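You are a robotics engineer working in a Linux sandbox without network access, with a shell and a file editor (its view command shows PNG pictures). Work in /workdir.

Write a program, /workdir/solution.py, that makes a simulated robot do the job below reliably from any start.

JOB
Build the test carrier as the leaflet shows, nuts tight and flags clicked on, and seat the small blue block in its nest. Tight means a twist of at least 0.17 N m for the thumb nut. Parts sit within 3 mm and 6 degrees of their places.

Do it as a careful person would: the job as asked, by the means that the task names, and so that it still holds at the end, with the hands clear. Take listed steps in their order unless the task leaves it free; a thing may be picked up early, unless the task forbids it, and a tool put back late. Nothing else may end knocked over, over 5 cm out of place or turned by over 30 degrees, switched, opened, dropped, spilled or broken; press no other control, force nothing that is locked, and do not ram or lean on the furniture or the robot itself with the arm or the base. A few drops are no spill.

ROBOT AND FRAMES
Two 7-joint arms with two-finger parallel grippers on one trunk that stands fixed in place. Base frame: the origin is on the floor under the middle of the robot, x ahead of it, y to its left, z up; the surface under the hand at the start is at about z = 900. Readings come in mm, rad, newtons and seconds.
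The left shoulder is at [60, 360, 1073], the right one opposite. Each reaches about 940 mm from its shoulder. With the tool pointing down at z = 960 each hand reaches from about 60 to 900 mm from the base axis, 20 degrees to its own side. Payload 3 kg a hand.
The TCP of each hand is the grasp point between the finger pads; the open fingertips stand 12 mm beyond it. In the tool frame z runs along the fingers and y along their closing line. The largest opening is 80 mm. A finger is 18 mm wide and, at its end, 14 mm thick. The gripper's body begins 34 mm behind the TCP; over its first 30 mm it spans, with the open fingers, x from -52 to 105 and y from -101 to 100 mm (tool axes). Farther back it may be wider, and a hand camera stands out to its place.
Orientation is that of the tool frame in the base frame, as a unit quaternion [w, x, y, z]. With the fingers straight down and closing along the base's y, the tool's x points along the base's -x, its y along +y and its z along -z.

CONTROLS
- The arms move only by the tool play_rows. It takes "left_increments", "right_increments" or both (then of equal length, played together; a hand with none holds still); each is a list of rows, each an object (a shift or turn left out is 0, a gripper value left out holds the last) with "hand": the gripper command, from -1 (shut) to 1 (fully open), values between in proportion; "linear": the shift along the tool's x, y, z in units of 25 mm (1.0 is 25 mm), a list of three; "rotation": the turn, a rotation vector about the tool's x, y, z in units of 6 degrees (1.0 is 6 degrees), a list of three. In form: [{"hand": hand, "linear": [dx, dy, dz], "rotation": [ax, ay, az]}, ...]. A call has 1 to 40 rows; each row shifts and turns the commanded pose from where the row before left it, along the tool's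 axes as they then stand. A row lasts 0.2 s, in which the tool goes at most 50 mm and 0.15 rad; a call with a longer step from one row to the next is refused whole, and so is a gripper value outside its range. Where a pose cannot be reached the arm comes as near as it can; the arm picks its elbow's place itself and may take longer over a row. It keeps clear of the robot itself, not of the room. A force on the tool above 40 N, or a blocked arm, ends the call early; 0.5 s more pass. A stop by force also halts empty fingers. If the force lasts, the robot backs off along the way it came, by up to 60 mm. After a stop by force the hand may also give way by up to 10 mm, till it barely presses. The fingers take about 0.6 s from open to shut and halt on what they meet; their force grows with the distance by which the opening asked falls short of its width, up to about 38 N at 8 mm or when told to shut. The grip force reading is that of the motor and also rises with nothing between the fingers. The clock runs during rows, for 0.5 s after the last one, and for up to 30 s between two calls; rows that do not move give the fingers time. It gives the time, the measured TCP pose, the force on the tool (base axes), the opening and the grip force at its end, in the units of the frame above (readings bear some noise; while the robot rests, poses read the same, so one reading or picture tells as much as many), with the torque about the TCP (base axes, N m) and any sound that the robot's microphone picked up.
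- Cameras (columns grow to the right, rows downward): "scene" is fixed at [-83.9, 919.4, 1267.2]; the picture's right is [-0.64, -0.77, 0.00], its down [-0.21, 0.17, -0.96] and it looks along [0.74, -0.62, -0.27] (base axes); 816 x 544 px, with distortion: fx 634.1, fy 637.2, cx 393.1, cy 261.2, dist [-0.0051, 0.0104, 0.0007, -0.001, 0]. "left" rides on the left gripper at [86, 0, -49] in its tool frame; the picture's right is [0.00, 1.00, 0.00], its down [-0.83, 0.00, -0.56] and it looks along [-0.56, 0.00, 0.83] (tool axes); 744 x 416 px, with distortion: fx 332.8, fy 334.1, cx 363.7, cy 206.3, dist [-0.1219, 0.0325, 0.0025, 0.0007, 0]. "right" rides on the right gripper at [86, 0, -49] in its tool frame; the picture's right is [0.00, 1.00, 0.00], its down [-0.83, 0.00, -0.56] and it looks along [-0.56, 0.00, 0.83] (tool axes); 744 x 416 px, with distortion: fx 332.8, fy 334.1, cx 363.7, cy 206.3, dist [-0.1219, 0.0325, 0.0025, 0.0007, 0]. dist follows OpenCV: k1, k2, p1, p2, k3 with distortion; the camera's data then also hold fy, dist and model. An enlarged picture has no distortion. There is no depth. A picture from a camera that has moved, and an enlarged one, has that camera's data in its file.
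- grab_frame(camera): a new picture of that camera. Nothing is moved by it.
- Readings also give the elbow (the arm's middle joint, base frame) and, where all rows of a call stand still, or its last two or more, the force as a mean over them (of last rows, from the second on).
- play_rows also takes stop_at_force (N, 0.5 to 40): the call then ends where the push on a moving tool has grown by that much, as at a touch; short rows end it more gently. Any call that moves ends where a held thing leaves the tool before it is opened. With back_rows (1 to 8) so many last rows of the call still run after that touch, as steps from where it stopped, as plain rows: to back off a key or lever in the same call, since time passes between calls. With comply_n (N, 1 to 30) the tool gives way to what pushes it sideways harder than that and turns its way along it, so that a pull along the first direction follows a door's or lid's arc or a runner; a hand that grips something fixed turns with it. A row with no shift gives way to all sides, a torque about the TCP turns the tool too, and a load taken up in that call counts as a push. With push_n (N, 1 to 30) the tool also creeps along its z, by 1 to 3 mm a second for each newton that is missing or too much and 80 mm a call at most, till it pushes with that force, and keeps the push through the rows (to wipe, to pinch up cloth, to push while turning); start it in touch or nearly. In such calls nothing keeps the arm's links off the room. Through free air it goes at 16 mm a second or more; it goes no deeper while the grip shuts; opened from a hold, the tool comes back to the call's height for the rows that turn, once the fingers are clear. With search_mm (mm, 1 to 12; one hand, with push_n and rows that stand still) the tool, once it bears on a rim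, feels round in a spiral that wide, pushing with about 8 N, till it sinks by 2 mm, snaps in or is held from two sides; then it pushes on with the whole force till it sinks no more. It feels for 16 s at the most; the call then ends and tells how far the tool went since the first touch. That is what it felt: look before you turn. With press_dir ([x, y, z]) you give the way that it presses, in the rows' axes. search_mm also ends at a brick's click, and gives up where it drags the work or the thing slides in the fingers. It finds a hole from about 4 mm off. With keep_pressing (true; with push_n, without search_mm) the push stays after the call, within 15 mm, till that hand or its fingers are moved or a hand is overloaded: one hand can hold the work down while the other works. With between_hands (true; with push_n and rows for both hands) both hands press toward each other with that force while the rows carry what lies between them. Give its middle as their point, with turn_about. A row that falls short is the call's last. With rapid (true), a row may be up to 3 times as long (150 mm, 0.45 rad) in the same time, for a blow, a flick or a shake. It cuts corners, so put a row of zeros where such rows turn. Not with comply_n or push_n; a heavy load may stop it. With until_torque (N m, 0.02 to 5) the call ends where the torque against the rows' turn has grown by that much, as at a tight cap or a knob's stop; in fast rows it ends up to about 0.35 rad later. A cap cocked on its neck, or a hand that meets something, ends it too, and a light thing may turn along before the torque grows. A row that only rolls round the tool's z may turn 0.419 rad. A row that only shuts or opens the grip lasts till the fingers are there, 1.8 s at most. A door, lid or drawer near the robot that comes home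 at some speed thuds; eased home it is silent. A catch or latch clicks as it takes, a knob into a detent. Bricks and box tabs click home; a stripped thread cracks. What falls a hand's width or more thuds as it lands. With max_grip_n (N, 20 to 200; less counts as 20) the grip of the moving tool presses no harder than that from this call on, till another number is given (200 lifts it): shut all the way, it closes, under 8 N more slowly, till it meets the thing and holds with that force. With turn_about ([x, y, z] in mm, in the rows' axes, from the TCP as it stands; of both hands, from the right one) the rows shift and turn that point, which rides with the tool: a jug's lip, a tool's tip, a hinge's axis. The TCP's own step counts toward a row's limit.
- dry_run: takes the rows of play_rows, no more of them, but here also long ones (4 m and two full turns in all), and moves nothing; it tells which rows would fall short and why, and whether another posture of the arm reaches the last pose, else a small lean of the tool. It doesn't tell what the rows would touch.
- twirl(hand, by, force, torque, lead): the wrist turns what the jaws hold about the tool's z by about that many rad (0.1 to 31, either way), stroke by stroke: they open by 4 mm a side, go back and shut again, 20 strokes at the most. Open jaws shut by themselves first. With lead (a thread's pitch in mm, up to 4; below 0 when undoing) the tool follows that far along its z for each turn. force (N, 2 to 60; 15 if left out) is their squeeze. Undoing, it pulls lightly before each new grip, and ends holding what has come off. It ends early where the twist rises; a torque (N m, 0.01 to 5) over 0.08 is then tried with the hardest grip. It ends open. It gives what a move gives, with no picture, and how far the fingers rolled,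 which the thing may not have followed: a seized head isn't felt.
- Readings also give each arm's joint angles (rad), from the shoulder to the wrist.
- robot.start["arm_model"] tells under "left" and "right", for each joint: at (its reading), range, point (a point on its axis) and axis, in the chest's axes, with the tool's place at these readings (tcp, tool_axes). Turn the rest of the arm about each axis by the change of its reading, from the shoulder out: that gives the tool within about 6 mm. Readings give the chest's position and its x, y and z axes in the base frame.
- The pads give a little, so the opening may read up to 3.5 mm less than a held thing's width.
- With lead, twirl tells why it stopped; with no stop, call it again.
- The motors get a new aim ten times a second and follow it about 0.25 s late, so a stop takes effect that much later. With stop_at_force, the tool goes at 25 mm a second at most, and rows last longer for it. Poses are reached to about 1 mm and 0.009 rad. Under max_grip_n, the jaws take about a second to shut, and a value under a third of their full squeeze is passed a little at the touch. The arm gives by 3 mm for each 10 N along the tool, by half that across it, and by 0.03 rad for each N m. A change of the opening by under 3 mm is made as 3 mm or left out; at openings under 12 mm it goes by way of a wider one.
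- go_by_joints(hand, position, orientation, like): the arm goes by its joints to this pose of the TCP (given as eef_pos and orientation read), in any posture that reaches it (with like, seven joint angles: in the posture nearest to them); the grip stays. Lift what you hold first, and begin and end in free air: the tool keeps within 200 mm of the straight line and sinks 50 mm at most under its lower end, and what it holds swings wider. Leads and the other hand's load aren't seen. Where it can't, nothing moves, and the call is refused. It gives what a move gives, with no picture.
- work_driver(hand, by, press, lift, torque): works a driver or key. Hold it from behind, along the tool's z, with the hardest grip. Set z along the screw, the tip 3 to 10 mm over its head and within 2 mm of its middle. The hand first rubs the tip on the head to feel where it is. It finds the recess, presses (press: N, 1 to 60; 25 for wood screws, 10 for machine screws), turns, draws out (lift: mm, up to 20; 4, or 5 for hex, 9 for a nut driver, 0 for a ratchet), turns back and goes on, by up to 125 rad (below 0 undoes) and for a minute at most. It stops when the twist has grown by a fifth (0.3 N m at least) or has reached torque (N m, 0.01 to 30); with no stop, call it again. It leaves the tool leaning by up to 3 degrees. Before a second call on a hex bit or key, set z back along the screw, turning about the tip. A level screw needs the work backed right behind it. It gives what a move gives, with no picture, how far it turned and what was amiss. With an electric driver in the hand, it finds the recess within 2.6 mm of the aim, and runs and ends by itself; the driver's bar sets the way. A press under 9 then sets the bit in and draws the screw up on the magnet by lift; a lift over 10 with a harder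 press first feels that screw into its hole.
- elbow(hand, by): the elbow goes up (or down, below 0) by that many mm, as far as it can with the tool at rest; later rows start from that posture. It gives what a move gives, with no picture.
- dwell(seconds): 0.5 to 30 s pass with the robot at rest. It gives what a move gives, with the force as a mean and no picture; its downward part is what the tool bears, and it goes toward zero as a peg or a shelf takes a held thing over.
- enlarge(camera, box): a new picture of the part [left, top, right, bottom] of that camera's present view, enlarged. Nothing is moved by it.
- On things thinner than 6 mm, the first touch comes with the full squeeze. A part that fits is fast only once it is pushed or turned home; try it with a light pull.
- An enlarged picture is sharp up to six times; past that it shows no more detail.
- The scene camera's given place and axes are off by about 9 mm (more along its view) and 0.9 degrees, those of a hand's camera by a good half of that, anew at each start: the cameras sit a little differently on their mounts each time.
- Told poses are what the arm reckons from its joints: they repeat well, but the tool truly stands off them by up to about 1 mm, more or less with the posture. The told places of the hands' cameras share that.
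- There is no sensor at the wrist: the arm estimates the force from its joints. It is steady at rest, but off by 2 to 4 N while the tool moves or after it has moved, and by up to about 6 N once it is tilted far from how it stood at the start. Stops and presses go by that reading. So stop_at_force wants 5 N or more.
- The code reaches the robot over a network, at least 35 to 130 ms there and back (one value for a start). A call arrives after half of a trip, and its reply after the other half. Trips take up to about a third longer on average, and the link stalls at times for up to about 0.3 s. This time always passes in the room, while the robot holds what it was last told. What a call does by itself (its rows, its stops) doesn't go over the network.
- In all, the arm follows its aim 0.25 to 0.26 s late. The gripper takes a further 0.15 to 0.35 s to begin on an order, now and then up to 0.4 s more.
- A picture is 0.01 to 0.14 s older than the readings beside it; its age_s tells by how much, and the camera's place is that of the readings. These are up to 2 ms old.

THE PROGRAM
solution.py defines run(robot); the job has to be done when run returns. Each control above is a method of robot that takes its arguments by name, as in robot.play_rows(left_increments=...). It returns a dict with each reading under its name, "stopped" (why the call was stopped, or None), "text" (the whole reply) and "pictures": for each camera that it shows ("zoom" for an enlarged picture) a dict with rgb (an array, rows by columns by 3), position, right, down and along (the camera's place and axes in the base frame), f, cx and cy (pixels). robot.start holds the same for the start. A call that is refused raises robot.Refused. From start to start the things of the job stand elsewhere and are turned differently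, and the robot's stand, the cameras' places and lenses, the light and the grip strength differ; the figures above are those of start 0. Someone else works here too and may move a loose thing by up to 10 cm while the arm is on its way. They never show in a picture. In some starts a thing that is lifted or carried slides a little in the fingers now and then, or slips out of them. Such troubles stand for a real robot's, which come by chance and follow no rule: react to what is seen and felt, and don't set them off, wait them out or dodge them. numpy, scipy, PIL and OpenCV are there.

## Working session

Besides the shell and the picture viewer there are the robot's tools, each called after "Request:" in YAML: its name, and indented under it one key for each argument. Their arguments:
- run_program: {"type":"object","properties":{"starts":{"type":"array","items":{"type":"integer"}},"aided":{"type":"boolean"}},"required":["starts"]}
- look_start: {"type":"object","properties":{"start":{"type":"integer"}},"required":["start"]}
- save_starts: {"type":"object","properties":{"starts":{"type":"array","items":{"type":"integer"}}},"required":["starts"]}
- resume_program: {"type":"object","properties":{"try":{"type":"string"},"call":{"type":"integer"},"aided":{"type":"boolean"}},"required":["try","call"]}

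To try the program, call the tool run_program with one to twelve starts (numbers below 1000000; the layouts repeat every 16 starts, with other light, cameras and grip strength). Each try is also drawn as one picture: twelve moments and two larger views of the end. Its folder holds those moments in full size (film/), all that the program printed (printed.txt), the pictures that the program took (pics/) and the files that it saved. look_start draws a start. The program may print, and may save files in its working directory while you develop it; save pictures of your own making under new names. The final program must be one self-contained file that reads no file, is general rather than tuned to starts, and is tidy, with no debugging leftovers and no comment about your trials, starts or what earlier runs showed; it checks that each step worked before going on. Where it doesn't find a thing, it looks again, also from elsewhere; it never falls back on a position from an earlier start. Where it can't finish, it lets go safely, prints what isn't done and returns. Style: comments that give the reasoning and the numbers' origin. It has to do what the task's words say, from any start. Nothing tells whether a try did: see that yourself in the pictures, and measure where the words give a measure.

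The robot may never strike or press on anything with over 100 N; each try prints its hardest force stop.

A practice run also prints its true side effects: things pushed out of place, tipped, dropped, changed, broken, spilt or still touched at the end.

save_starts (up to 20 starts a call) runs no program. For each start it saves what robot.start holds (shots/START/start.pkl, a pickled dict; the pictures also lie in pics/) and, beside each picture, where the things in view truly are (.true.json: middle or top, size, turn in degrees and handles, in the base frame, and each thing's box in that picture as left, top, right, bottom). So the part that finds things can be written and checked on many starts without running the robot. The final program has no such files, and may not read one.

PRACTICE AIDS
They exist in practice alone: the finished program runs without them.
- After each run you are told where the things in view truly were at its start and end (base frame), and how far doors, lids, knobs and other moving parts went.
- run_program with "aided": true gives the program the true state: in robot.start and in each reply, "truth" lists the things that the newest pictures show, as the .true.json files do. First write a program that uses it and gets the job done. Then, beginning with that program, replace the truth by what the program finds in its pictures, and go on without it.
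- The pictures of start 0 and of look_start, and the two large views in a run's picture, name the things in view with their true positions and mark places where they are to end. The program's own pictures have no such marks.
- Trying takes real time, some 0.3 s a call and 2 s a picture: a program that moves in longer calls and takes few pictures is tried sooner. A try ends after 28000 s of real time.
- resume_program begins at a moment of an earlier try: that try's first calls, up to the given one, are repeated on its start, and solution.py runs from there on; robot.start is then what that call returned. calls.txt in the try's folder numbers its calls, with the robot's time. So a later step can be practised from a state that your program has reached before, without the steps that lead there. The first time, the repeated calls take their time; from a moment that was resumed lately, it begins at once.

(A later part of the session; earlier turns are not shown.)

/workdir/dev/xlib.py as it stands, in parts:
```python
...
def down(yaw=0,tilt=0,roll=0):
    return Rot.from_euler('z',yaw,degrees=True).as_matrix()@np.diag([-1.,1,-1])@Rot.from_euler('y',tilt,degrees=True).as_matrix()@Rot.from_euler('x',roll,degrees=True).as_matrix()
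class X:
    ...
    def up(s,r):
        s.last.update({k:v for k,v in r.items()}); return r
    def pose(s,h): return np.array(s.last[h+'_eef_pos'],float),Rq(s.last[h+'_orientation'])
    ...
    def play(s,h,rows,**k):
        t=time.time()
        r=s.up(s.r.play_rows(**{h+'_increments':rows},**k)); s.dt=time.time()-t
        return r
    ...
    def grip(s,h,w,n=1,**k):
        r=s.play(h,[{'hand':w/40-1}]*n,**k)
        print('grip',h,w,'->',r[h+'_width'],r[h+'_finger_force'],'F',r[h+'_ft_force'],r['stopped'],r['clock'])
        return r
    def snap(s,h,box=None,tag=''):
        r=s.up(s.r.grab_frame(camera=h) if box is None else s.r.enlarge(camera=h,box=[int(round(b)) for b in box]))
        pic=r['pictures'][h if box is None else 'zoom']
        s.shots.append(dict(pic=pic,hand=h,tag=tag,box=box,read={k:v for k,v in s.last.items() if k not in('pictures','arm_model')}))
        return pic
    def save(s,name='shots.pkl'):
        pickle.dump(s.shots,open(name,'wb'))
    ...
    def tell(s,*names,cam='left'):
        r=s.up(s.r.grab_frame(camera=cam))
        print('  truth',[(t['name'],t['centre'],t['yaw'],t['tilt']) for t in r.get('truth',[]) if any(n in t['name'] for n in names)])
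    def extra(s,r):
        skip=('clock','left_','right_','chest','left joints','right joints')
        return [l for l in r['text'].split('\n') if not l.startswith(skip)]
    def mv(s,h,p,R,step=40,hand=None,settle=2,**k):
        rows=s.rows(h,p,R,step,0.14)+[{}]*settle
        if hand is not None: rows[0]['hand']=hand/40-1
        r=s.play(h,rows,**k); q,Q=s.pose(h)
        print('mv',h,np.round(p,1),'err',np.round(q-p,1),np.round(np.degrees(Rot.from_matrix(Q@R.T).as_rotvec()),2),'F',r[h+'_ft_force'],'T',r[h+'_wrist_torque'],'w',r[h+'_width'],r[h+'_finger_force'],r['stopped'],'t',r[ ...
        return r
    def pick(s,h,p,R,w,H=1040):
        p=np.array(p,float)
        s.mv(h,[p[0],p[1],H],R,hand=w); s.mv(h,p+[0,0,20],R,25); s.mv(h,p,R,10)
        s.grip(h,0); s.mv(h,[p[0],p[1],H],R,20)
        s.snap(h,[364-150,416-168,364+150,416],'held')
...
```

View /workdir/pics/m.png

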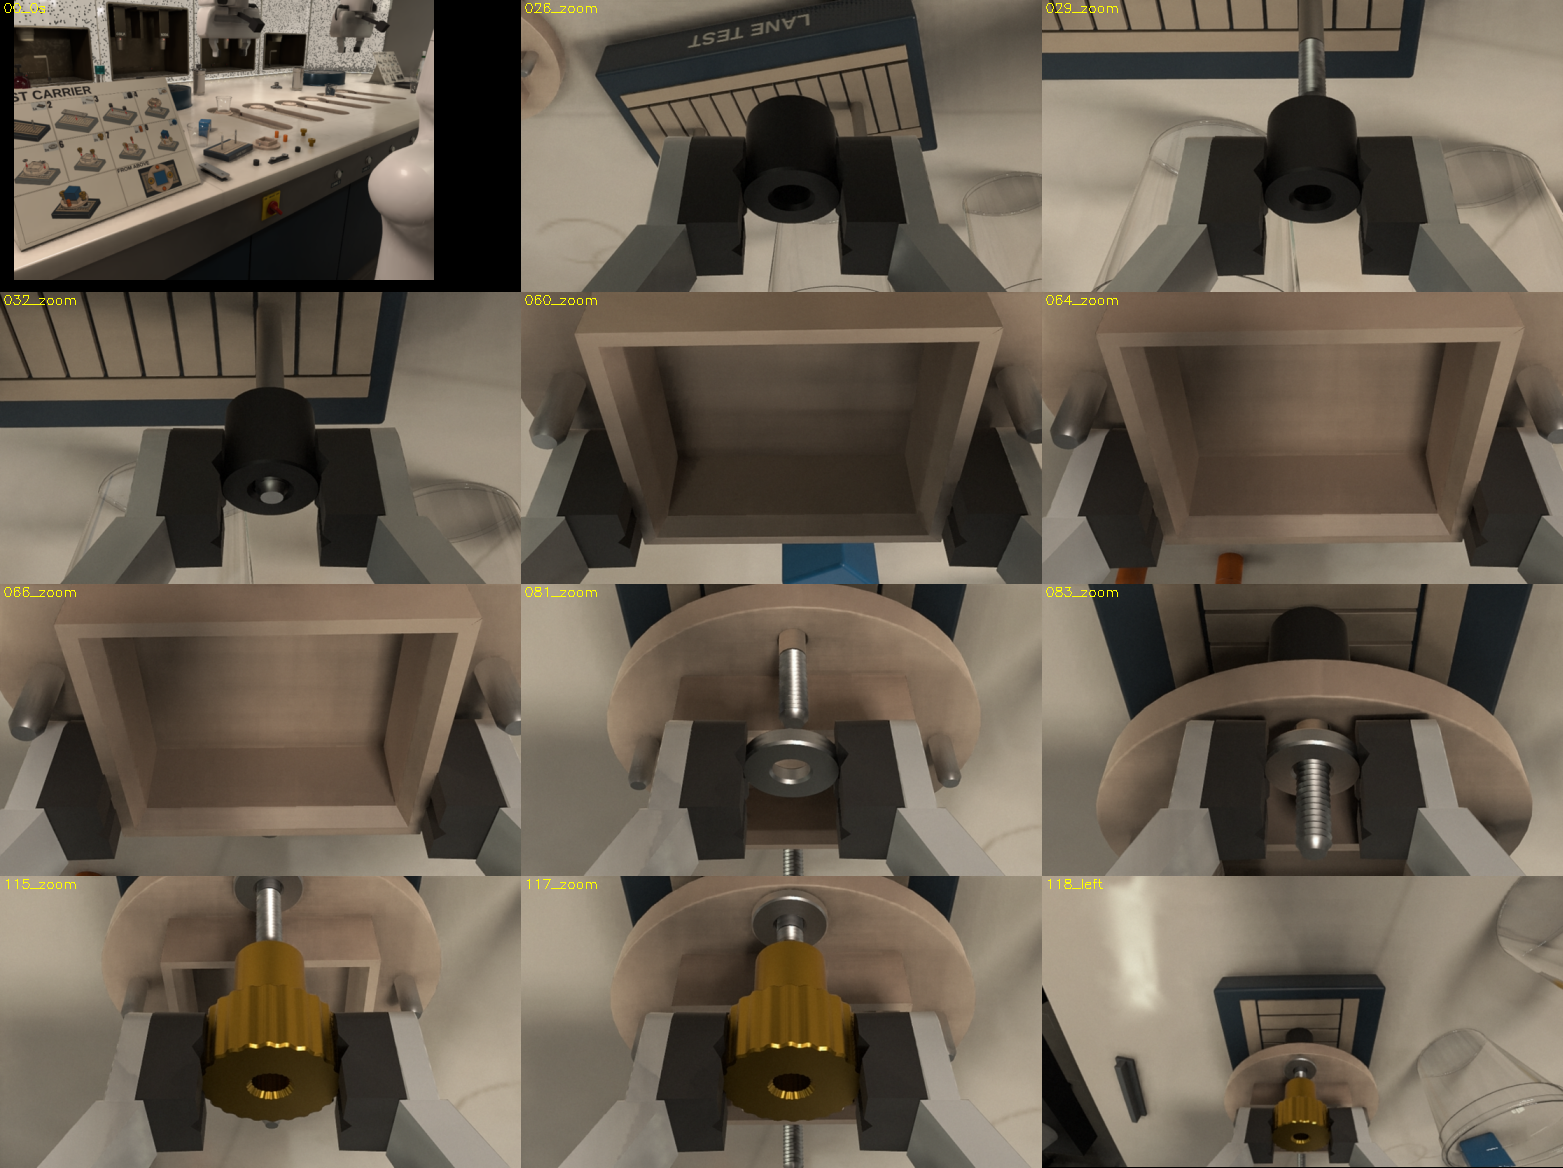

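```bash
cd /workdir; cat > dev/e4.py <<'EOF'
def run(robot):
    x=X(robot); h='left'
    J=np.array([684.07,220.22]); u=np.array([np.cos(np.radians(-76)),np.sin(np.radians(-76))]); v=np.array([-u[1],u[0]])
    A,B=J+40*u,J-40*u
    def rep(r): print(r['clock'],r['left_eef_pos'],r['left_orientation'],r['left_ft_force'],r['left_wrist_torque'],r['left_width'],r['left_joint angles'][-1],r['stopped'],x.extra(r),[k for k in r if not k.startswith(('left_','right_'))])
    for by in (6,31,31,31):
        t=time.time()
        r=x.up(robot.twirl(hand=h,by=by,force=15,torque=0.25,lead=1.0)); rep(r); print('real',time.time()-t)
        x.tell('nut','jig')
        if 'twist' in r['text'] or 'tight' in r['text']: break
    x.snap(h,[364-150,416-168,364+150,416],'tw')
    x.save()
EOF
cat dev/xlib.py dev/e4.py > solution.py
```

```text
(no output)
```

Request:
resume_program:
  try: "runs/005_start0"
  call: 97
  aided: true

```text
start 0: the program ran to its end; ended at 295 s after 7 calls; force stops 2, the hardest at 40 N; side effects: none; picture: runs/006_start0/film.png
truly, at the start (base frame, mm): belt jig middle [684.0, 220.0, 935.0], turned -76.0 degrees; belt bracket middle [575.0, 375.0, 915.0], turned -2.0 degrees; carrier puck middle [658.0, 63.0, 912.0], turned -174.0 degrees; spacer middle [551.0, 23.0, 908.0], turned -44.0 degrees; washer middle [535.0, 169.0, 914.0], turned -91.0 degrees; spacer middle [553.0, 226.0, 908.0], turned 94.0 degrees; washer middle [533.0, 115.0, 914.0], turned -91.0 degrees; small block middle [942.0, 119.0, 922.0], turned -138.0 degrees; thumb nut middle [557.0, -66.0, 913.0], turned -30.0 degrees; sensor flag middle [649.0, -32.0, 913.0], turned 125.0 degrees; thumb nut middle [654.0, -153.0, 913.0], turned 57.0 degrees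; sensor flag middle [702.0, -47.0, 913.0], turned -103.0 degrees; parts rest middle [575.0, 375.0, 906.0], turned -2.0 degrees; plastic cup middle [800.0, 370.0, 938.0], turned -90.0 degrees; parts rest middle [534.0, 142.0, 906.0], turned -1.0 degrees; plastic cup middle [810.0, 250.0, 938.0], turned -90.0 degrees
truly, at the end (base frame, mm): belt jig middle [683.0, 220.0, 935.0], turned -75.0 degrees; belt bracket middle [575.0, 375.0, 915.0], turned -2.0 degrees; carrier puck middle [684.0, 220.0, 952.0], turned 105.0 degrees; spacer middle [694.0, 181.0, 932.0], turned -24.0 degrees; washer middle [673.0, 259.0, 950.0], turned -76.0 degrees; spacer middle [673.0, 259.0, 932.0], turned 110.0 degrees; washer middle [693.0, 182.0, 950.0], turned -75.0 degrees; small block middle [942.0, 119.0, 922.0], turned -138.0 degrees; thumb nut middle [673.0, 259.0, 970.0], turned -106.0 degrees; sensor flag middle [649.0, -32.0, 913.0], turned 125.0 degrees; thumb nut middle [654.0, -153.0, 913.0], turned 57.0 degrees; sensor flag middle [702.0, -47.0, 913.0], turned -103.0 degrees; plastic cup middle [810.0, 250.0, 938.0], turned -90.0 degrees; parts rest middle [575.0, 375.0, 906.0], turned -2.0 degrees; plastic cup middle [800.0, 370.0, 938.0], turned -90.0 degrees; parts rest middle [534.0, 142.0, 906.0], turned -1.0 degrees
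truly, parts that move: main switch turns from 0 (shut) to 90 (open) degrees: 0 at the start, 0 to 0 on the way, 0 at the end; first lane key slides from 0 (shut) to 5 (open) mm: -0 at the start, -0 to -0 on the way, -0 at the end; second lane key slides from 0 (shut) to 5 (open) mm: -0 at the start, -0 to -0 on the way, -0 at the end
155.5 [674.2, 259.2, 990.0] [-0.003, 0.501, 0.866, -0.005] [-0.3, -1.1, -0.1] [0.36, -0.18, 0.13] 37.8 -0.855 None ['stops so far: 2, the hardest at 40 N', 'fingers rolled: 6.004', 'strokes: 4'] ['stopped', 'text', 'clock', 'chest position', 'chest axes', 'stops so far', 'fingers rolled', 'strokes', 'truth', 'pictures']
real 67.71528816223145
  truth [('belt jig', [684.0, 220.0, 935.0], -76.0, 0), ('thumb nut', [674.0, 259.0, 975.0], -92.0, 0), ('thumb nut', [654.0, -153.0, 913.0], 57.0, 0)]
222.8 [673.9, 258.9, 987.5] [0.003, 0.913, -0.409, -0.002] [-1.6, 0.6, 0.4] [0.12, -0.35, 0.1] 37.4 -3.653 None ['stops so far: 2, the hardest at 40 N', 'fingers rolled: 18.675', 'strokes: 7'] ['stopped', 'text', 'clock', 'chest position', 'chest axes', 'stops so far', 'fingers rolled', 'strokes', 'truth', 'pictures']
real 163.65337228775024
  truth [('belt jig', [684.0, 220.0, 935.0], -76.0, 0), ('thumb nut', [674.0, 259.0, 972.0], -84.0, 0), ('thumb nut', [654.0, -153.0, 913.0], 57.0, 0)]
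294.5 [673.7, 259.1, 985.9] [-0.004, 0.326, 0.946, -0.002] [-1.2, 1.1, 1.0] [0.16, -0.21, 0.17] 36.7 -0.466 the twist at the wrist rose to the torque asked for ['stops so far: 2, the hardest at 40 N', 'fingers rolled: 13.09', 'strokes: 7', 'stopped: the twist at the wrist rose to the torque asked for'] ['stopped', 'text', 'clock', 'chest position', 'chest axes', 'stops so far', 'fingers rolled', 'strokes', 'truth', 'pictures']
real 171.68120956420898
  truth [('belt jig', [683.0, 220.0, 935.0], -75.0, 0), ('thumb nut', [673.0, 259.0, 970.0], -106.0, 0), ('thumb nut', [654.0, -153.0, 913.0], 57.0, 0)]
```

```bash
cd /workdir; d=$(ls -d runs/* | tail -1); echo $d; ls $d/pics/*.png | xargs -n1 basename | tr '\n' ' '; cat $d/printed.txt | cut -c1-900; tail -3 $d/calls.txt
```

```text
runs/006_start0
119_left.png 122_left.png 125_left.png 128_left.png 129_zoom.png 155.5 [674.2, 259.2, 990.0] [-0.003, 0.501, 0.866, -0.005] [-0.3, -1.1, -0.1] [0.36, -0.18, 0.13] 37.8 -0.855 None ['stops so far: 2, the hardest at 40 N', 'fingers rolled: 6.004', 'strokes: 4'] ['stopped', 'text', 'clock', 'chest position', 'chest axes', 'stops so far', 'fingers rolled', 'strokes', 'truth', 'pictures']
real 67.71528816223145
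  truth [('belt jig', [684.0, 220.0, 935.0], -76.0, 0), ('thumb nut', [674.0, 259.0, 975.0], -92.0, 0), ('thumb nut', [654.0, -153.0, 913.0], 57.0, 0)]
222.8 [673.9, 258.9, 987.5] [0.003, 0.913, -0.409, -0.002] [-1.6, 0.6, 0.4] [0.12, -0.35, 0.1] 37.4 -3.653 None ['stops so far: 2, the hardest at 40 N', 'fingers rolled: 18.675', 'strokes: 7'] ['stopped', 'text', 'clock', 'chest position', 'chest axes', 'stops so far', 'fingers rolled', 'strokes', 'truth', 'pictures']
real 163.65337228775024
  truth [('belt jig', [684.0, 220.0, 935.0], -76.0, 0), ('thumb nut', [674.0, 259.0, 972.0], -84.0, 0), ('thumb nut', [654.0, -153.0, 913.0], 57.0, 0)]
294.5 [673.7, 259.1, 985.9] [-0.004, 0.326, 0.946, -0.002] [-1.2, 1.1, 1.0] [0.16, -0.21, 0.17] 36.7 -0.466 the twist at the wrist rose to the torque asked for ['stops so far: 2, the hardest at 40 N', 'fingers rolled: 13.09', 'strokes: 7', 'stopped: the twist at the wrist rose to the torque asked for'] ['stopped', 'text', 'clock', 'chest position', 'chest axes', 'stops so far', 'fingers rolled', 'strokes', 'truth', 'pictures']
real 171.68120956420898
  truth [('belt jig', [683.0, 220.0, 935.0], -75.0, 0), ('thumb nut', [673.0, 259.0, 970.0], -106.0, 0), ('thumb nut', [654.0, -153.0, 913.0], 57.0, 0)]
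102 294.5 s twirl
103 294.6 s grab_frame
104 294.6 s enlarge
```

```bash
cd /workdir; cat > dev/e5.py <<'EOF'
def run(robot):
    x=X(robot); h='left'
    J=np.array([684.07,220.22]); u=np.array([np.cos(np.radians(-76)),np.sin(np.radians(-76))]); v=np.array([-u[1],u[0]])
    A,B=J+40*u,J-40*u
    key="left joints allow a turn about the tool's z of"
    def rep(t,r):
        R=x.pose(h)[1]
        print(t,r['clock'],r['left_eef_pos'],'yaw %.1f'%np.degrees(np.arctan2(-R[1,0],-R[0,0])),r['left_ft_force'],r['left_wrist_torque'],r['left_width'],r['left_finger_force'],r['left_joint angles'][-1],r.get(key),(r['stopped'] or '')[:70],x.extra(r)[1:2],round(x.dt,1))
    def roll(a,step=0.41,lead=0):
        n=int(np.ceil(abs(a)/step)); return [{'rotation':[0,0,np.degrees(a/n)/6],'linear':[0,0,lead*a/n/2/np.pi/25]} for i in range(n)]
    r=x.play(h,[{'linear':[0,0,1/25]},{},{}]); rep('press',r)
    a=r[key][0]-0.2
    r=x.play(h,roll(a,lead=1),until_torque=0.2); rep('turn',r); tot=a
    while tot<31:
        r=x.play(h,[{'hand':34/40-1}]+roll(-5.0)+[{}]+[{'hand':-1}]); rep('back',r)
        r=x.play(h,roll(5,lead=1),until_torque=0.2); rep('turn',r); tot+=5
        if r['stopped']: break
    x.tell('nut','jig'); print(tot)
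    for k in range(3):
        r=x.play(h,[{'hand':34/40-1}]+roll(-4.0)+[{}]+[{'hand':-1}]); rep('back',r)
        r=x.play(h,roll(4,0.15,lead=1),until_torque=0.12); rep('slow',r)
        if r['stopped']: break
    x.tell('nut','jig')
    r=x.play(h,[{'hand':34/40-1}]+roll(-1.5)+roll(0.3,0.1)+[{},{}]); rep('back',r)
    r=x.play(h,[{'hand':-1},{},{}]); rep('shut',r)
    for k in range(14):
        r=x.play(h,roll(0.03)+[{},{}]); rep('step',r)
        if k%4==1: x.tell('nut','jig')
    x.grip(h,36); r=x.play(h,[{},{}]); rep('open',r)
    x.mv(h,[*B,1040],x.pose(h)[1]); x.mv(h,[*B,1040],down(-30)); x.tell('nut','jig')
    x.pick(h,[649,-32,927],down(0),32)
    t=[t for t in x.last['truth'] if 'jig' in t['name']]
    x.mv(h,[*J,1060],down(14))
    x.tell('nut','jig','puck')
    x.save()
EOF
cat dev/xlib.py dev/e5.py > solution.py
```

```text
(no output)
```

Request:
resume_program:
  try: "runs/005_start0"
  call: 97
  aided: true

```text
start 0: the program ran to its end; ended at 203 s after 45 calls; force stops 0; side effects: tc flag0 is still touched; picture: runs/007_start0/film.png
truly, at the start (base frame, mm): belt jig middle [684.0, 220.0, 935.0], turned -76.0 degrees; belt bracket middle [575.0, 375.0, 915.0], turned -2.0 degrees; carrier puck middle [658.0, 63.0, 912.0], turned -174.0 degrees; spacer middle [551.0, 23.0, 908.0], turned -44.0 degrees; washer middle [535.0, 169.0, 914.0], turned -91.0 degrees; spacer middle [553.0, 226.0, 908.0], turned 94.0 degrees; washer middle [533.0, 115.0, 914.0], turned -91.0 degrees; small block middle [942.0, 119.0, 922.0], turned -138.0 degrees; thumb nut middle [557.0, -66.0, 913.0], turned -30.0 degrees; sensor flag middle [649.0, -32.0, 913.0], turned 125.0 degrees; thumb nut middle [654.0, -153.0, 913.0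], turned 57.0 degrees; sensor flag middle [702.0, -47.0, 913.0], turned -103.0 degrees; parts rest middle [575.0, 375.0, 906.0], turned -2.0 degrees; plastic cup middle [800.0, 370.0, 938.0], turned -90.0 degrees; parts rest middle [534.0, 142.0, 906.0], turned -1.0 degrees; plastic cup middle [810.0, 250.0, 938.0], turned -90.0 degrees
truly, at the end (base frame, mm): belt jig middle [684.0, 220.0, 935.0], turned -76.0 degrees; belt bracket middle [575.0, 375.0, 915.0], turned -2.0 degrees; carrier puck middle [684.0, 220.0, 952.0], turned 104.0 degrees; spacer middle [694.0, 181.0, 932.0], turned -25.0 degrees; washer middle [674.0, 259.0, 950.0], turned -76.0 degrees; spacer middle [673.0, 259.0, 932.0], turned 110.0 degrees; washer middle [694.0, 182.0, 950.0], turned -76.0 degrees; small block middle [942.0, 119.0, 922.0], turned -138.0 degrees; thumb nut middle [674.0, 259.0, 973.0], turned -35.0 degrees; sensor flag middle [684.0, 220.0, 1048.0], turned 139.0 degrees; thumb nut middle [654.0, -153.0, 913.0], turned 57.0 degrees; sensor flag middle [702.0, -47.0, 913.0], turned -103.0 degrees; plastic cup middle [810.0, 250.0, 938.0], turned -90.0 degrees; plastic cup middle [800.0, 370.0, 938.0], turned -90.0 degrees; parts rest middle [534.0, 142.0, 906.0], turned -1.0 degrees; parts rest middle [575.0, 375.0, 906.0], turned -2.0 degrees
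truly, parts that move: first lane key slides from 0 (shut) to 5 (open) mm: -0 at the start, -0 to -0 on the way, -0 at the end; main switch turns from 0 (shut) to 90 (open) degrees: 0 at the start, 0 to 0 on the way, 0 at the end
('thumb nut', [674.0, 259.0, 973.0], -29.0, 0), ('thumb nut', [654.0, -153.0, 913.0], 57.0, 0)]
step 180.3 [674.0, 259.1, 985.5] yaw 79.9 [-1.0, 0.5, -0.1] [0.17, -0.24, 0.11] 23.4 37.8 1.47 [5.236, -0.698]  [] 4.0
step 181.4 [674.0, 259.1, 985.5] yaw 78.1 [-1.9, 0.1, 1.2] [0.2, -0.36, 0.08] 23.4 38.1 1.438 [5.236, -0.698]  [] 4.7
step 182.6 [674.0, 259.1, 985.5] yaw 76.4 [-1.2, -0.9, 0.9] [0.15, -0.31, 0.1] 23.4 38.2 1.41 [5.236, -0.698]  [] 4.2
step 183.8 [674.0, 259.1, 985.5] yaw 74.7 [-1.3, -0.3, 1.1] [0.19, -0.18, 0.17] 23.4 37.7 1.381 [5.236, -0.698]  [] 4.5
  truth [('belt jig', [684.0, 220.0, 935.0], -76.0, 0), ('thumb nut', [674.0, 259.0, 973.0], -35.0, 0), ('thumb nut', [654.0, -153.0, 913.0], 57.0, 0)]
grip left 36 -> 36.4 0.1 F [-1.3, -0.2, 1.1] None 184.8
open 185.8 [674.0, 259.2, 985.5] yaw 74.7 [-1.3, -0.2, 1.1] [0.21, -0.18, 0.17] 36.4 0.2 1.381 [5.236, -0.698]  [] 0.9
mv left [ 674.4  259.  1040. ] err [-0.5  0.3 -0.1] [0. 0. 0.] F [-1.0, 0.5, -0.8] T [0.23, -0.24, -0.01] w 36.4 0.1 None t 187.2 ['stops so far: 2, the hardest at 40 N']
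mv left [ 674.4  259.  1040. ] err [ 0.  -0.  -0.3] [ 0.11 -0.03 -0.27] F [-1.0, -0.4, 0.0] T [0.29, -0.17, 0.09] w 36.4 0.1 None t 190.9 ['stops so far: 2, the hardest at 40 N']
  truth [('belt jig', [684.0, 220.0, 935.0], -76.0, 0), ('thumb nut', [674.0, 259.0, 973.0], -35.0, 0), ('thumb nut', [654.0, -153.0, 913.0], 57.0, 0)]
mv left [ 649.  -32. 1040.] err [0.3 0.4 1.4] [-0.23 -0.34  0.  ] F [-1.4, 1.7, -0.3] T [-0.12, -0.33, 0.14] w 32.4 0.1 None t 193.6 ['stops so far: 2, the hardest at 40 N']
mv left [649. -32. 947.] err [ 0.  -0.5  0.2] [0. 0. 0.] F [-0.9, 1.7, 1.2] T [0.09, -0.16, 0.08] w 32.4 0.0 None t 195.3 ['stops so far: 2, the hardest at 40 N']
mv left [649. -32. 927.] err [-0.3  0.6 -0.5] [0. 0. 0.] F [-2.2, 0.4, 0.6] T [0.2, -0.32, 0.37] w 32.4 0.1 None t 196.9 ['stops so far: 2, the hardest at 40 N']
grip left 0 -> 13.7 38.1 F [-2.3, 0.4, 0.6] None 198.1
mv left [ 649.  -32. 1040.] err [-0.3 -0.4  0. ] [0. 0. 0.] F [-1.8, 0.6, 0.0] T [0.22, -0.3, -0.03] w 13.7 38.2 None t 200.2 ['stops so far: 2, the hardest at 40 N']
mv left [ 684.1  220.2 1060. ] err [-0.1  0.1  1.2] [0.07 0.36 0.14] F [-1.3, 0.6, 0.9] T [0.14, -0.29, 0.03] w 13.7 38.2 None t 202.7 ['stops so far: 2, the hardest at 40 N']
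  truth [('belt jig', [684.0, 220.0, 935.0], -76.0, 0), ('carrier puck', [684.0, 220.0, 952.0], 104.0, 0), ('thumb nut', [674.0, 259.0, 973.0], -35.0, 0), ('thumb nut', [654.0, -153.0, 913.0], 57.0, 0)]
```

```bash
cd /workdir; d=$(ls -d runs/* | tail -1); echo $d; ls $d/pics/*.png | xargs -n1 basename | tr '\n' ' '; cat $d/printed.txt | cut -c1-250 | head -40; tail -3 $d/calls.txt
```

```text
runs/007_start0
120_left.png 132_left.png 136_left.png 142_left.png 147_left.png 153_left.png 158_left.png 164_left.png 170_zoom.png 173_left.png press 127.4 [674.4, 258.7, 990.5] yaw -76.4 [-2.0, -1.0, 3.4] [0.29, -0.4, 0.4] 23.8 37.3 -1.126 [2.618, -3.316]  [] 4.2
turn 129.2 [674.2, 259.0, 990.0] yaw 145.0 [-1.5, -0.6, 4.4] [0.17, -0.23, 0.32] 23.8 37.9 -3.466 [0.175, -5.76]  [] 8.1
back 134.0 [674.1, 259.0, 988.8] yaw 71.6 [-0.1, 0.5, -0.1] [0.22, -0.02, 0.18] 23.8 37.7 1.381 [5.236, -0.698]  [] 8.1
turn 137.2 [673.9, 259.0, 988.2] yaw 145.4 [-2.0, 0.5, 3.2] [0.22, -0.06, 0.2] 23.8 37.9 -3.454 [0.175, -5.76]  [] 14.9
back 142.2 [674.2, 259.4, 987.7] yaw 72.0 [-2.9, 1.6, 0.0] [0.13, -0.2, 0.15] 23.8 37.9 1.386 [5.236, -0.698]  [] 7.2
turn 145.3 [673.8, 259.0, 987.0] yaw 145.0 [-5.2, 0.4, 2.9] [0.3, -0.41, 0.24] 23.8 37.6 -3.456 [0.175, -5.76]  [] 18.8
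back 150.5 [674.3, 259.2, 986.3] yaw 71.8 [-1.8, 1.0, 1.0] [0.25, -0.19, 0.03] 23.8 38.0 1.388 [5.236, -0.698]  [] 11.7
turn 156.2 [673.8, 258.9, 985.6] yaw 165.3 [1.1, 2.0, 1.5] [0.28, 0.09, 0.24] 23.8 38.1 -3.114 [0.524, -5.411] stopped in row 13 (left hand): the torque grew by the amount asked; th ['stopped in row 13 (left hand): the torque grew by the amount asked
  truth [('belt jig', [684.0, 220.0, 935.0], -76.0, 0), ('thumb nut', [674.0, 259.0, 973.0], -8.0, 0), ('thumb nut', [654.0, -153.0, 913.0], 57.0, 0)]
17.418
back 161.0 [674.0, 259.0, 985.5] yaw 34.7 [-0.4, -0.2, 0.3] [0.13, -0.37, 0.08] 23.8 37.4 0.759 [4.538, -1.396]  [] 7.8
slow 162.0 [674.1, 259.0, 985.5] yaw 29.9 [-0.7, 0.3, -0.2] [0.32, -0.1, 0.21] 23.8 38.6 0.679 [4.887, -1.396] stopped in row 2 (left hand): the torque grew by the amount asked; the ['stopped in row 2 (left hand): the torque grew by the amount asked;
  truth [('belt jig', [684.0, 220.0, 935.0], -76.0, 0), ('thumb nut', [674.0, 259.0, 973.0], -13.0, 0), ('thumb nut', [654.0, -153.0, 913.0], 57.0, 0)]
back 165.7 [674.2, 259.3, 985.6] yaw 98.6 [-0.6, -0.4, 0.0] [0.29, -0.18, 0.12] 33.8 0.1 1.78 [5.585, -0.349]  [] 4.8
shut 167.2 [673.9, 259.2, 985.6] yaw 98.6 [-1.4, -0.5, 0.6] [0.28, -0.12, 0.04] 23.4 37.9 1.78 [5.585, -0.349]  [] 4.3
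step 168.4 [673.9, 259.2, 985.6] yaw 97.1 [-0.1, -0.1, -0.1] [0.15, -0.18, 0.04] 23.4 37.9 1.756 [5.585, -0.349]  [] 3.9
step 169.6 [673.9, 259.2, 985.5] yaw 95.2 [0.0, 0.6, -1.2] [0.04, -0.05, 0.12] 23.4 37.7 1.724 [5.585, -0.349]  [] 3.9
  truth [('belt jig', [684.0, 220.0, 935.0], -76.0, 0), ('thumb nut', [674.0, 259.0, 973.0], -16.0, 0), ('thumb nut', [654.0, -153.0, 913.0], 57.0, 0)]
step 170.8 [673.9, 259.2, 985.5] yaw 93.7 [-0.5, -0.2, -1.2] [0.26, -0.16, 0.27] 23.4 37.9 1.7 [5.585, -0.349]  [] 4.3
step 172.0 [673.9, 259.2, 985.5] yaw 91.8 [-0.7, -0.7, -1.1] [0.21, -0.38, 0.13] 23.4 38.0 1.669 [5.585, -0.873]  [] 5.4
step 173.1 [673.9, 259.2, 985.5] yaw 90.0 [-0.8, 0.5, -0.7] [0.17, -0.19, 0.0] 23.4 38.6 1.637 [5.411, -0.524]  [] 4.9
step 174.3 [673.9, 259.2, 985.5] yaw 88.5 [-0.5, 1.0, -0.3] [0.19, -0.26, 0.2] 23.4 37.9 1.613 [5.411, -0.524]  [] 3.9
  truth [('belt jig', [684.0, 220.0, 935.0], -76.0, 0), ('thumb nut', [674.0, 259.0, 973.0], -22.0, 0), ('thumb nut', [654.0, -153.0, 913.0], 57.0, 0)]
step 175.5 [673.9, 259.2, 985.5] yaw 86.7 [-0.7, 0.8, -0.6] [0.11, -0.08, 0.23] 23.4 38.1 1.583 [5.411, -0.524]  [] 4.2
step 176.7 [673.9, 259.2, 985.5] yaw 84.9 [-0.7, 1.0, -0.8] [0.16, -0.14, 0.17] 23.4 38.1 1.552 [5.411, -0.524]  [] 5.7
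step 177.9 [673.9, 259.1, 985.5] yaw 83.4 [-1.4, 0.0, 0.3] [0.26, -0.23, 0.19] 23.4 37.7 1.527 [5.411, -0.524]  [] 4.2
step 179.0 [674.0, 259.1, 985.5] yaw 81.5 [-1.6, 0.4, -0.4] [0.14, -0.21, 0.17] 23.4 38.2 1.496 [5.236, -1.047]  [] 5.1
  truth [('belt jig', [684.0, 220.0, 935.0], -76.0, 0), ('thumb nut', [674.0, 259.0, 973.0], -29.0, 0), ('thumb nut', [654.0, -153.0, 913.0], 57.0, 0)]
step 180.3 [674.0, 259.1, 985.5] yaw 79.9 [-1.0, 0.5, -0.1] [0.17, -0.24, 0.11] 23.4 37.8 1.47 [5.236, -0.698]  [] 4.0
step 181.4 [674.0, 259.1, 985.5] yaw 78.1 [-1.9, 0.1, 1.2] [0.2, -0.36, 0.08] 23.4 38.1 1.438 [5.236, -0.698]  [] 4.7
step 182.6 [674.0, 259.1, 985.5] yaw 76.4 [-1.2, -0.9, 0.9] [0.15, -0.31, 0.1] 23.4 38.2 1.41 [5.236, -0.698]  [] 4.2
step 183.8 [674.0, 259.1, 985.5] yaw 74.7 [-1.3, -0.3, 1.1] [0.19, -0.18, 0.17] 23.4 37.7 1.381 [5.236, -0.698]  [] 4.5
  truth [('belt jig', [684.0, 220.0, 935.0], -76.0, 0), ('thumb nut', [674.0, 259.0, 973.0], -35.0, 0), ('thumb nut', [654.0, -153.0, 913.0], 57.0, 0)]
grip left 36 -> 36.4 0.1 F [-1.3, -0.2, 1.1] None 184.8
open 185.8 [674.0, 259.2, 985.5] yaw 74.7 [-1.3, -0.2, 1.1] [0.21, -0.18, 0.17] 36.4 0.2 1.381 [5.236, -0.698]  [] 0.9
mv left [ 674.4  259.  1040. ] err [-0.5  0.3 -0.1] [0. 0. 0.] F [-1.0, 0.5, -0.8] T [0.23, -0.24, -0.01] w 36.4 0.1 None t 187.2 ['stops so far: 2, the hardest at 40 N']
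mv left [ 674.4  259.  1040. ] err [ 0.  -0.  -0.3] [ 0.11 -0.03 -0.27] F [-1.0, -0.4, 0.0] T [0.29, -0.17, 0.09] w 36.4 0.1 None t 190.9 ['stops so far: 2, the hardest at 40 N']
  truth [('belt jig', [684.0, 220.0, 935.0], -76.0, 0), ('thumb nut', [674.0, 259.0, 973.0], -35.0, 0), ('thumb nut', [654.0, -153.0, 913.0], 57.0, 0)]
mv left [ 649.  -32. 1040.] err [0.3 0.4 1.4] [-0.23 -0.34  0.  ] F [-1.4, 1.7, -0.3] T [-0.12, -0.33, 0.14] w 32.4 0.1 None t 193.6 ['stops so far: 2, the hardest at 40 N']
mv left [649. -32. 947.] err [ 0.  -0.5  0.2] [0. 0. 0.] F [-0.9, 1.7, 1.2] T [0.09, -0.16, 0.08] w 32.4 0.0 None t 195.3 ['stops so far: 2, the hardest at 40 N']
140 200.3 s enlarge
141 202.7 s play_rows
142 202.7 s grab_frame
```

```bash
cd /workdir; cat > dev/e6.py <<'EOF'
def run(robot):
    x=X(robot); h='left'
    J=np.array([684.07,220.22]); u=np.array([np.cos(np.radians(-76)),np.sin(np.radians(-76))]); v=np.array([-u[1],u[0]])
    A,B=J+40*u,J-40*u
    key="left joints allow a turn about the tool's z of"
    def rep(t,r):
        R=x.pose(h)[1]
        print(t,r['clock'],r['left_eef_pos'],'yaw %.1f'%np.degrees(np.arctan2(-R[1,0],-R[0,0])),r['left_ft_force'],r['left_wrist_torque'],r['left_width'],r['left_joint angles'][-1],(r['stopped'] or '')[:50],x.extra(r)[1:4],round(x.dt,1))
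    def roll(a,step=0.41,lead=0):
        n=int(np.ceil(abs(a)/step)); return [{'rotation':[0,0,np.degrees(a/n)/6],'linear':[0,0,lead*a/n/2/np.pi/25]} for i in range(n)]
    r=x.play(h,roll(2.4,lead=1)); rep('turn',r)
    for k in range(6):
        r=x.play(h,[{'hand':33/40-1}]+roll(-5.3)+[{'hand':-1}]+roll(5.3,lead=1)); rep('stroke',r)
    x.tell('nut','jig')
    r=x.play(h,[{'hand':33/40-1}]+roll(-5.3)); rep('back',r)
    t=time.time()
    r=x.up(robot.twirl(hand=h,by=8,force=15,torque=0.22,lead=1.0)); rep('twirl',r); print(time.time()-t)
    x.tell('nut','jig')
    r=x.play(h,roll(-0.8)); rep('back',r)
    free=[]
    for k in range(10):
        r=x.play(h,roll(0.03)); free.append(r['left_wrist_torque'][2])
    print('free',free,np.mean(free))
    r=x.play(h,[{'hand':-1},{},{}]); rep('shut',r)
    for k in range(12):
        r=x.play(h,roll(0.025)); rep('step',r)
        if k%2==1: x.tell('nut','jig')
    x.grip(h,36); r=x.play(h,[{},{}]); rep('open',r)
    x.mv(h,[*B,1040],x.pose(h)[1]); x.mv(h,[*B,1040],down(-30)); x.tell('nut','jig')
    x.pick(h,[649,-32,927],down(0),32)
    x.mv(h,[*J,1060],down(14))
    x.tell('nut','jig','puck')
    t=[t for t in x.last['truth'] if 'jig' in t['name']][0]
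    a=np.radians(t['yaw']); P=np.array(t['centre'][:2])-40*np.array([-np.sin(a),np.cos(a)])
    R=down(t['yaw']+90)
    x.mv(h,[*P,995],R,20); x.snap(h,[364-150,416-168,364+150,416],'over')
    for f in (6,12,20):
        r=x.mv(h,[*P,968],R,3,settle=0,stop_at_force=f); print(r['text'][-400:]); x.tell('flag')
    x.snap(h,[364-150,416-168,364+150,416],'in')
    for k in range(4):
        r=x.play(h,[{'linear':[0,0,-0.7/25]},{},{}]); rep('pull',r)
    x.tell('flag')
    x.save()
EOF
cat dev/xlib.py dev/e6.py > solution.py
```

```text
(no output)
```

Request:
resume_program:
  try: "runs/005_start0"
  call: 97
  aided: true

```text
start 0: the program ran to its end; ended at 251 s after 68 calls; force stops 0; side effects: tc flag0 is still touched; picture: runs/008_start0/film.png
truly, at the start (base frame, mm): belt jig middle [684.0, 220.0, 935.0], turned -76.0 degrees; belt bracket middle [575.0, 375.0, 915.0], turned -2.0 degrees; carrier puck middle [658.0, 63.0, 912.0], turned -174.0 degrees; spacer middle [551.0, 23.0, 908.0], turned -44.0 degrees; washer middle [535.0, 169.0, 914.0], turned -91.0 degrees; spacer middle [553.0, 226.0, 908.0], turned 94.0 degrees; washer middle [533.0, 115.0, 914.0], turned -91.0 degrees; small block middle [942.0, 119.0, 922.0], turned -138.0 degrees; thumb nut middle [557.0, -66.0, 913.0], turned -30.0 degrees; sensor flag middle [649.0, -32.0, 913.0], turned 125.0 degrees; thumb nut middle [654.0, -153.0, 913.0], turned 57.0 degrees; sensor flag middle [702.0, -47.0, 913.0], turned -103.0 degrees; parts rest middle [575.0, 375.0, 906.0], turned -2.0 degrees; plastic cup middle [800.0, 370.0, 938.0], turned -90.0 degrees; parts rest middle [534.0, 142.0, 906.0], turned -1.0 degrees; plastic cup middle [810.0, 250.0,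 938.0], turned -90.0 degrees
truly, at the end (base frame, mm): belt jig middle [684.0, 220.0, 935.0], turned -76.0 degrees; belt bracket middle [575.0, 375.0, 915.0], turned -2.0 degrees; carrier puck middle [683.0, 220.0, 952.0], turned 104.0 degrees; spacer middle [694.0, 181.0, 932.0], turned -25.0 degrees; washer middle [674.0, 259.0, 951.0], turned -76.0 degrees; spacer middle [674.0, 259.0, 932.0], turned 109.0 degrees; washer middle [693.0, 181.0, 951.0], turned -76.0 degrees; small block middle [942.0, 119.0, 922.0], turned -138.0 degrees; thumb nut middle [674.0, 259.0, 970.0], turned -106.0 degrees; sensor flag middle [644.0, 210.0, 959.0], turned 135.0 degrees; thumb nut middle [654.0, -153.0, 913.0], turned 57.0 degrees; sensor flag middle [702.0, -47.0, 913.0], turned -103.0 degrees; parts rest middle [534.0, 142.0, 906.0], turned -1.0 degrees; plastic cup middle [810.0, 250.0, 938.0], turned -90.0 degrees; parts rest middle [575.0, 375.0, 906.0], turned -2.0 degrees; plastic cup middle [800.0, 370.0, 938.0], turned -90.0 degrees
truly, parts that move: first lane key slides from 0 (shut) to 5 (open) mm: -0 at the start, -0 to -0 on the way, -0 at the end; main switch turns from 0 (shut) to 90 (open) degrees: 0 at the start, 0 to 0 on the way, 0 at the end
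2, the hardest at 40 N
stopped in row 9 (left hand): the force on the tool changed by as much as was asked; the commanded pose now lies on the row's line, as far along as the tool got
  truth [('sensor flag', [644.0, 210.0, 960.0], 135.0, 0), ('sensor flag', [702.0, -47.0, 913.0], -103.0, 0)]
mv left [645.2 210.3 968. ] err [-0.5 -0.2  6.8] [-0.14  0.21  0.14] F [-4.7, 0.4, 3.7] T [0.06, -0.12, 0.16] w 14.0 37.9 stopped in row 3 (left hand): the force on the tool changed by as much as was asked; the commanded pose now lies on the row's line, as far along as the tool got t 244.5 ['stops so far: 2, the hardest at 40 N', "stopped in row 3 (left hand): the force on the tool changed by as much as was asked; the commanded pose now lies on the row's line, as far along as the tool got"]
elbow: [-23.9, -395.1, 1387.1]
left joints allow a turn about the tool's z of: [4.712, -1.571]
chest position: [-0.1, -0.1, 1072.9]
chest axes: [[1.0, 0.0, 0.0002], [0.0, 1.0, 0.0], [-0.0002, 0.0, 1.0]]
stops so far: 2, the hardest at 40 N
stopped in row 3 (left hand): the force on the tool changed by as much as was asked; the commanded pose now lies on the row's line, as far along as the tool got
  truth [('sensor flag', [645.0, 210.0, 960.0], 135.0, 0), ('sensor flag', [702.0, -47.0, 913.0], -103.0, 0)]
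mv left [645.2 210.3 968. ] err [-1.  -0.3  5.9] [ 0.27 -0.31  0.01] F [-10.6, -0.5, 14.9] T [0.12, -0.05, 0.07] w 14.0 38.1 None t 245.8 ['stops so far: 2, the hardest at 40 N']
wrist_torque: [-0.05, 0.0, 0.02]
right_width: 79.9
right_finger_force: 0.0
right_joint angles: [0.248, -0.532, -0.166, 2.154, -0.084, 1.515, 0.113]
right_elbow: [-23.9, -395.1, 1387.1]
left joints allow a turn about the tool's z of: [4.712, -1.571]
chest position: [-0.7, -0.1, 1073.0]
chest axes: [[1.0, 0.0, 0.0006], [0.0, 1.0, 0.0001], [-0.0006, -0.0001, 1.0]]
stops so far: 2, the hardest at 40 N
  truth [('sensor flag', [644.0, 210.0, 959.0], 135.0, 0), ('sensor flag', [702.0, -47.0, 913.0], -103.0, 0)]
pull 247.1 [644.3, 210.0, 973.9] yaw 14.0 [-10.0, -0.6, 13.6] [0.11, -0.06, 0.07] 14.0 0.513  [] 5.0
pull 248.2 [644.3, 210.0, 973.9] yaw 14.0 [-9.3, -0.7, 11.9] [0.1, -0.06, 0.07] 14.0 0.513  [] 4.8
pull 249.4 [644.3, 210.0, 973.9] yaw 14.0 [-9.2, -0.9, 11.9] [0.1, -0.06, 0.07] 14.0 0.513  [] 4.7
pull 250.6 [644.3, 210.0, 974.0] yaw 14.0 [-8.5, -1.1, 10.2] [0.09, -0.05, 0.07] 14.0 0.511  [] 4.7
  truth [('sensor flag', [644.0, 210.0, 959.0], 135.0, 0), ('sensor flag', [702.0, -47.0, 913.0], -103.0, 0)]
```

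```bash
cd /workdir; d=$(ls -d runs/* | tail -1); echo $d; ls $d/pics/*.png | xargs -n1 basename | tr '\n' ' '; cat $d/printed.txt | sed "s/, ('thumb nut', .654.0, -153.0, 913.0., 57.0, 0)//" | cut -c1-220 | head -45; tail -3 $d/calls.txt
```

```text
runs/008_start0
120_left.png 132_left.png 137_left.png 153_left.png 156_left.png 159_left.png 162_left.png 165_left.png 168_left.png 174_left.png 180_zoom.png 183_left.png 185_zoom.png 187_left.png 189_left.png 191_left.png 192_zoom.png 197_left.png turn 128.1 [674.2, 258.9, 990.1] yaw 146.8 [-1.0, 0.0, 1.0] [0.09, -0.28, 0.33] 23.8 -3.437  [] 7.7
stroke 135.2 [673.9, 259.1, 989.1] yaw 146.0 [-1.7, 0.5, 2.7] [0.3, -0.14, 0.12] 24.1 -3.444  [] 18.9
stroke 142.8 [674.7, 258.5, 988.1] yaw 145.9 [-2.2, 1.7, 2.1] [0.22, -0.43, 0.18] 23.8 -3.442  [] 25.0
stroke 150.6 [673.7, 259.3, 986.8] yaw 146.2 [-3.8, 0.6, 4.2] [0.28, -0.16, 0.12] 23.8 -3.433  [] 23.9
stroke 158.4 [674.0, 258.9, 985.7] yaw 146.3 [-0.8, -0.8, 4.0] [0.39, -0.17, 0.18] 24.1 -3.431  [] 25.5
stroke 166.2 [674.1, 258.8, 984.3] yaw 146.3 [-0.2, 1.3, 3.0] [0.16, -0.08, 0.19] 23.4 -3.424  [] 26.8
stroke 173.5 [674.1, 259.1, 982.2] yaw 146.0 [-2.3, 1.2, 0.5] [-0.02, -0.32, 0.15] 24.5 -3.43  [] 21.9
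  truth [('belt jig', [684.0, 220.0, 935.0], -76.0, 0), ('thumb nut', [674.0, 259.0, 970.0], 93.0, 0)]
back 177.4 [674.5, 259.8, 982.1] yaw 90.3 [-1.4, -0.3, 1.1] [0.29, -0.2, 0.18] 33.1 1.7  [] 6.0
twirl 202.6 [674.3, 259.1, 981.1] yaw -47.1 [-1.7, 0.6, -0.5] [0.13, -0.22, 0.22] 37.4 -0.621 the twist at the wrist rose to the torque asked fo ['fingers rolled: 3.281', 'strokes: 4', 'stopped: the twist at the wrist ro
72.50414514541626
  truth [('belt jig', [684.0, 220.0, 935.0], -76.0, 0), ('thumb nut', [674.0, 259.0, 970.0], -106.0, 0)]
back 203.6 [674.3, 259.6, 981.2] yaw -1.1 [-0.1, 0.0, 0.9] [0.23, -0.14, 0.07] 37.4 0.154  [] 1.4
free [0.09, -0.07, 0.22, 0.06, 0.27, 0.26, 0.13, 0.18, 0.11, 0.15] 0.14
shut 212.8 [673.5, 259.3, 981.4] yaw -18.4 [-0.9, -0.6, 0.1] [0.34, -0.2, 0.09] 24.5 -0.138  [] 4.7
step 213.6 [673.5, 259.3, 981.4] yaw -19.5 [0.1, -0.2, -0.5] [0.25, -0.16, 0.45] 24.5 -0.155  [] 2.7
step 214.4 [673.5, 259.3, 981.4] yaw -21.2 [0.1, 0.1, 0.3] [0.19, -0.16, 0.35] 24.5 -0.183  [] 4.2
  truth [('belt jig', [684.0, 220.0, 935.0], -76.0, 0), ('thumb nut', [674.0, 259.0, 970.0], -106.0, 0)]
step 215.2 [673.5, 259.3, 981.4] yaw -22.3 [0.4, 1.0, -0.4] [0.21, 0.0, 0.21] 24.1 -0.202  [] 3.0
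step 216.0 [673.6, 259.4, 981.4] yaw -24.1 [-0.8, 0.3, 0.0] [0.08, -0.1, 0.34] 24.1 -0.232  [] 2.8
  truth [('belt jig', [684.0, 220.0, 935.0], -76.0, 0), ('thumb nut', [674.0, 259.0, 970.0], -106.0, 0)]
step 216.8 [673.6, 259.4, 981.4] yaw -25.4 [0.1, 1.0, 0.5] [0.03, 0.0, 0.15] 24.1 -0.255  [] 4.1
step 217.6 [673.6, 259.4, 981.4] yaw -26.8 [-0.8, 1.2, -0.3] [0.1, -0.26, 0.17] 23.8 -0.279  [] 3.4
  truth [('belt jig', [684.0, 220.0, 935.0], -76.0, 0), ('thumb nut', [674.0, 259.0, 970.0], -106.0, 0)]
step 218.4 [673.6, 259.4, 981.4] yaw -28.2 [-0.3, 1.3, 0.1] [0.05, -0.18, 0.21] 23.8 -0.304  [] 3.2
step 219.2 [673.6, 259.4, 981.4] yaw -29.8 [-0.6, 1.4, 1.5] [0.17, -0.2, 0.07] 23.8 -0.33  [] 3.7
  truth [('belt jig', [684.0, 220.0, 935.0], -76.0, 0), ('thumb nut', [674.0, 259.0, 970.0], -106.0, 0)]
step 220.0 [673.6, 259.4, 981.4] yaw -31.3 [-0.1, 0.7, 1.2] [0.16, -0.17, -0.07] 23.4 -0.354  [] 3.4
step 220.8 [673.6, 259.4, 981.4] yaw -32.7 [0.1, 1.0, 0.4] [0.12, -0.14, 0.15] 23.4 -0.377  [] 2.8
  truth [('belt jig', [684.0, 220.0, 935.0], -76.0, 0), ('thumb nut', [674.0, 259.0, 970.0], -106.0, 0)]
step 221.6 [673.6, 259.4, 981.4] yaw -33.7 [-0.1, 0.5, 1.5] [0.23, -0.15, 0.32] 23.4 -0.394  [] 4.7
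step 222.4 [673.7, 259.5, 981.4] yaw -35.0 [-2.0, 0.5, 0.6] [0.2, -0.3, 0.52] 23.4 -0.417  [] 3.9
  truth [('belt jig', [684.0, 220.0, 935.0], -76.0, 0), ('thumb nut', [674.0, 259.0, 970.0], -106.0, 0)]
grip left 36 -> 36.4 0.1 F [-2.2, 0.7, 0.1] None 223.6
open 224.6 [673.7, 259.4, 981.4] yaw -35.6 [-2.1, 0.7, 0.1] [0.16, -0.37, 0.08] 36.4 -0.426  [] 0.9
mv left [ 674.4  259.  1040. ] err [ 0.3 -0.  -0.4] [0. 0. 0.] F [0.5, 2.2, -0.1] T [-0.12, -0.1, 0.22] w 36.4 0.1 None t 226.0 ['stops so far: 2, the hardest at 40 N']
mv left [ 674.4  259.  1040. ] err [0.5 0.1 0.6] [ 0.    0.   -0.38] F [-1.0, 2.4, -0.9] T [-0.07, -0.24, 0.13] w 36.4 0.1 None t 227.1 ['stops so far: 2, the hardest at 40 N']
  truth [('belt jig', [684.0, 220.0, 935.0], -76.0, 0), ('thumb nut', [674.0, 259.0, 970.0], -106.0, 0)]
mv left [ 649.  -32. 1040.] err [ 1.  -0.5 -0.3] [0.   0.23 0.34] F [-0.7, 0.8, 1.0] T [0.2, -0.28, 0.12] w 32.4 0.1 None t 229.8 ['stops so far: 2, the hardest at 40 N']
mv left [649. -32. 947.] err [0.4 0.2 0.3] [ 0.    0.23 -0.11] F [-1.4, -0.2, 0.7] T [0.3, -0.16, 0.27] w 32.4 0.0 None t 231.5 ['stops so far: 2, the hardest at 40 N']
mv left [649. -32. 927.] err [-0.3 -0.8  0.1] [-0.34 -0.23 -0.11] F [-1.3, 0.7, 1.2] T [0.01, -0.33, 0.19] w 32.4 0.0 None t 233.1 ['stops so far: 2, the hardest at 40 N']
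grip left 0 -> 13.7 37.8 F [-1.5, 0.7, 1.6] None 234.3
mv left [ 649.  -32. 1040.] err [-0.5  0.  -0.5] [ 0.34 -0.34 -0.11] F [-1.9, 1.6, -0.1] T [-0.03, -0.25, 0.12] w 13.7 38.2 None t 236.4 ['stops so far: 2, the hardest at 40 N']
mv left [ 684.1  220.2 1060. ] err [-0.8  0.1 -0.1] [0.09 0.24 0.25] F [-2.7, 0.2, -0.7] T [0.15, -0.46, 0.1] w 14.0 37.8 None t 238.9 ['stops so far: 2, the hardest at 40 N']
  truth [('belt jig', [684.0, 220.0, 935.0], -76.0, 0), ('carrier puck', [684.0, 220.0, 952.0], 104.0, 0), ('thumb nut', [674.0, 259.0, 970.0], -106.0, 0)]
163 249.4 s play_rows
164 250.6 s play_rows
165 250.6 s grab_frame
```

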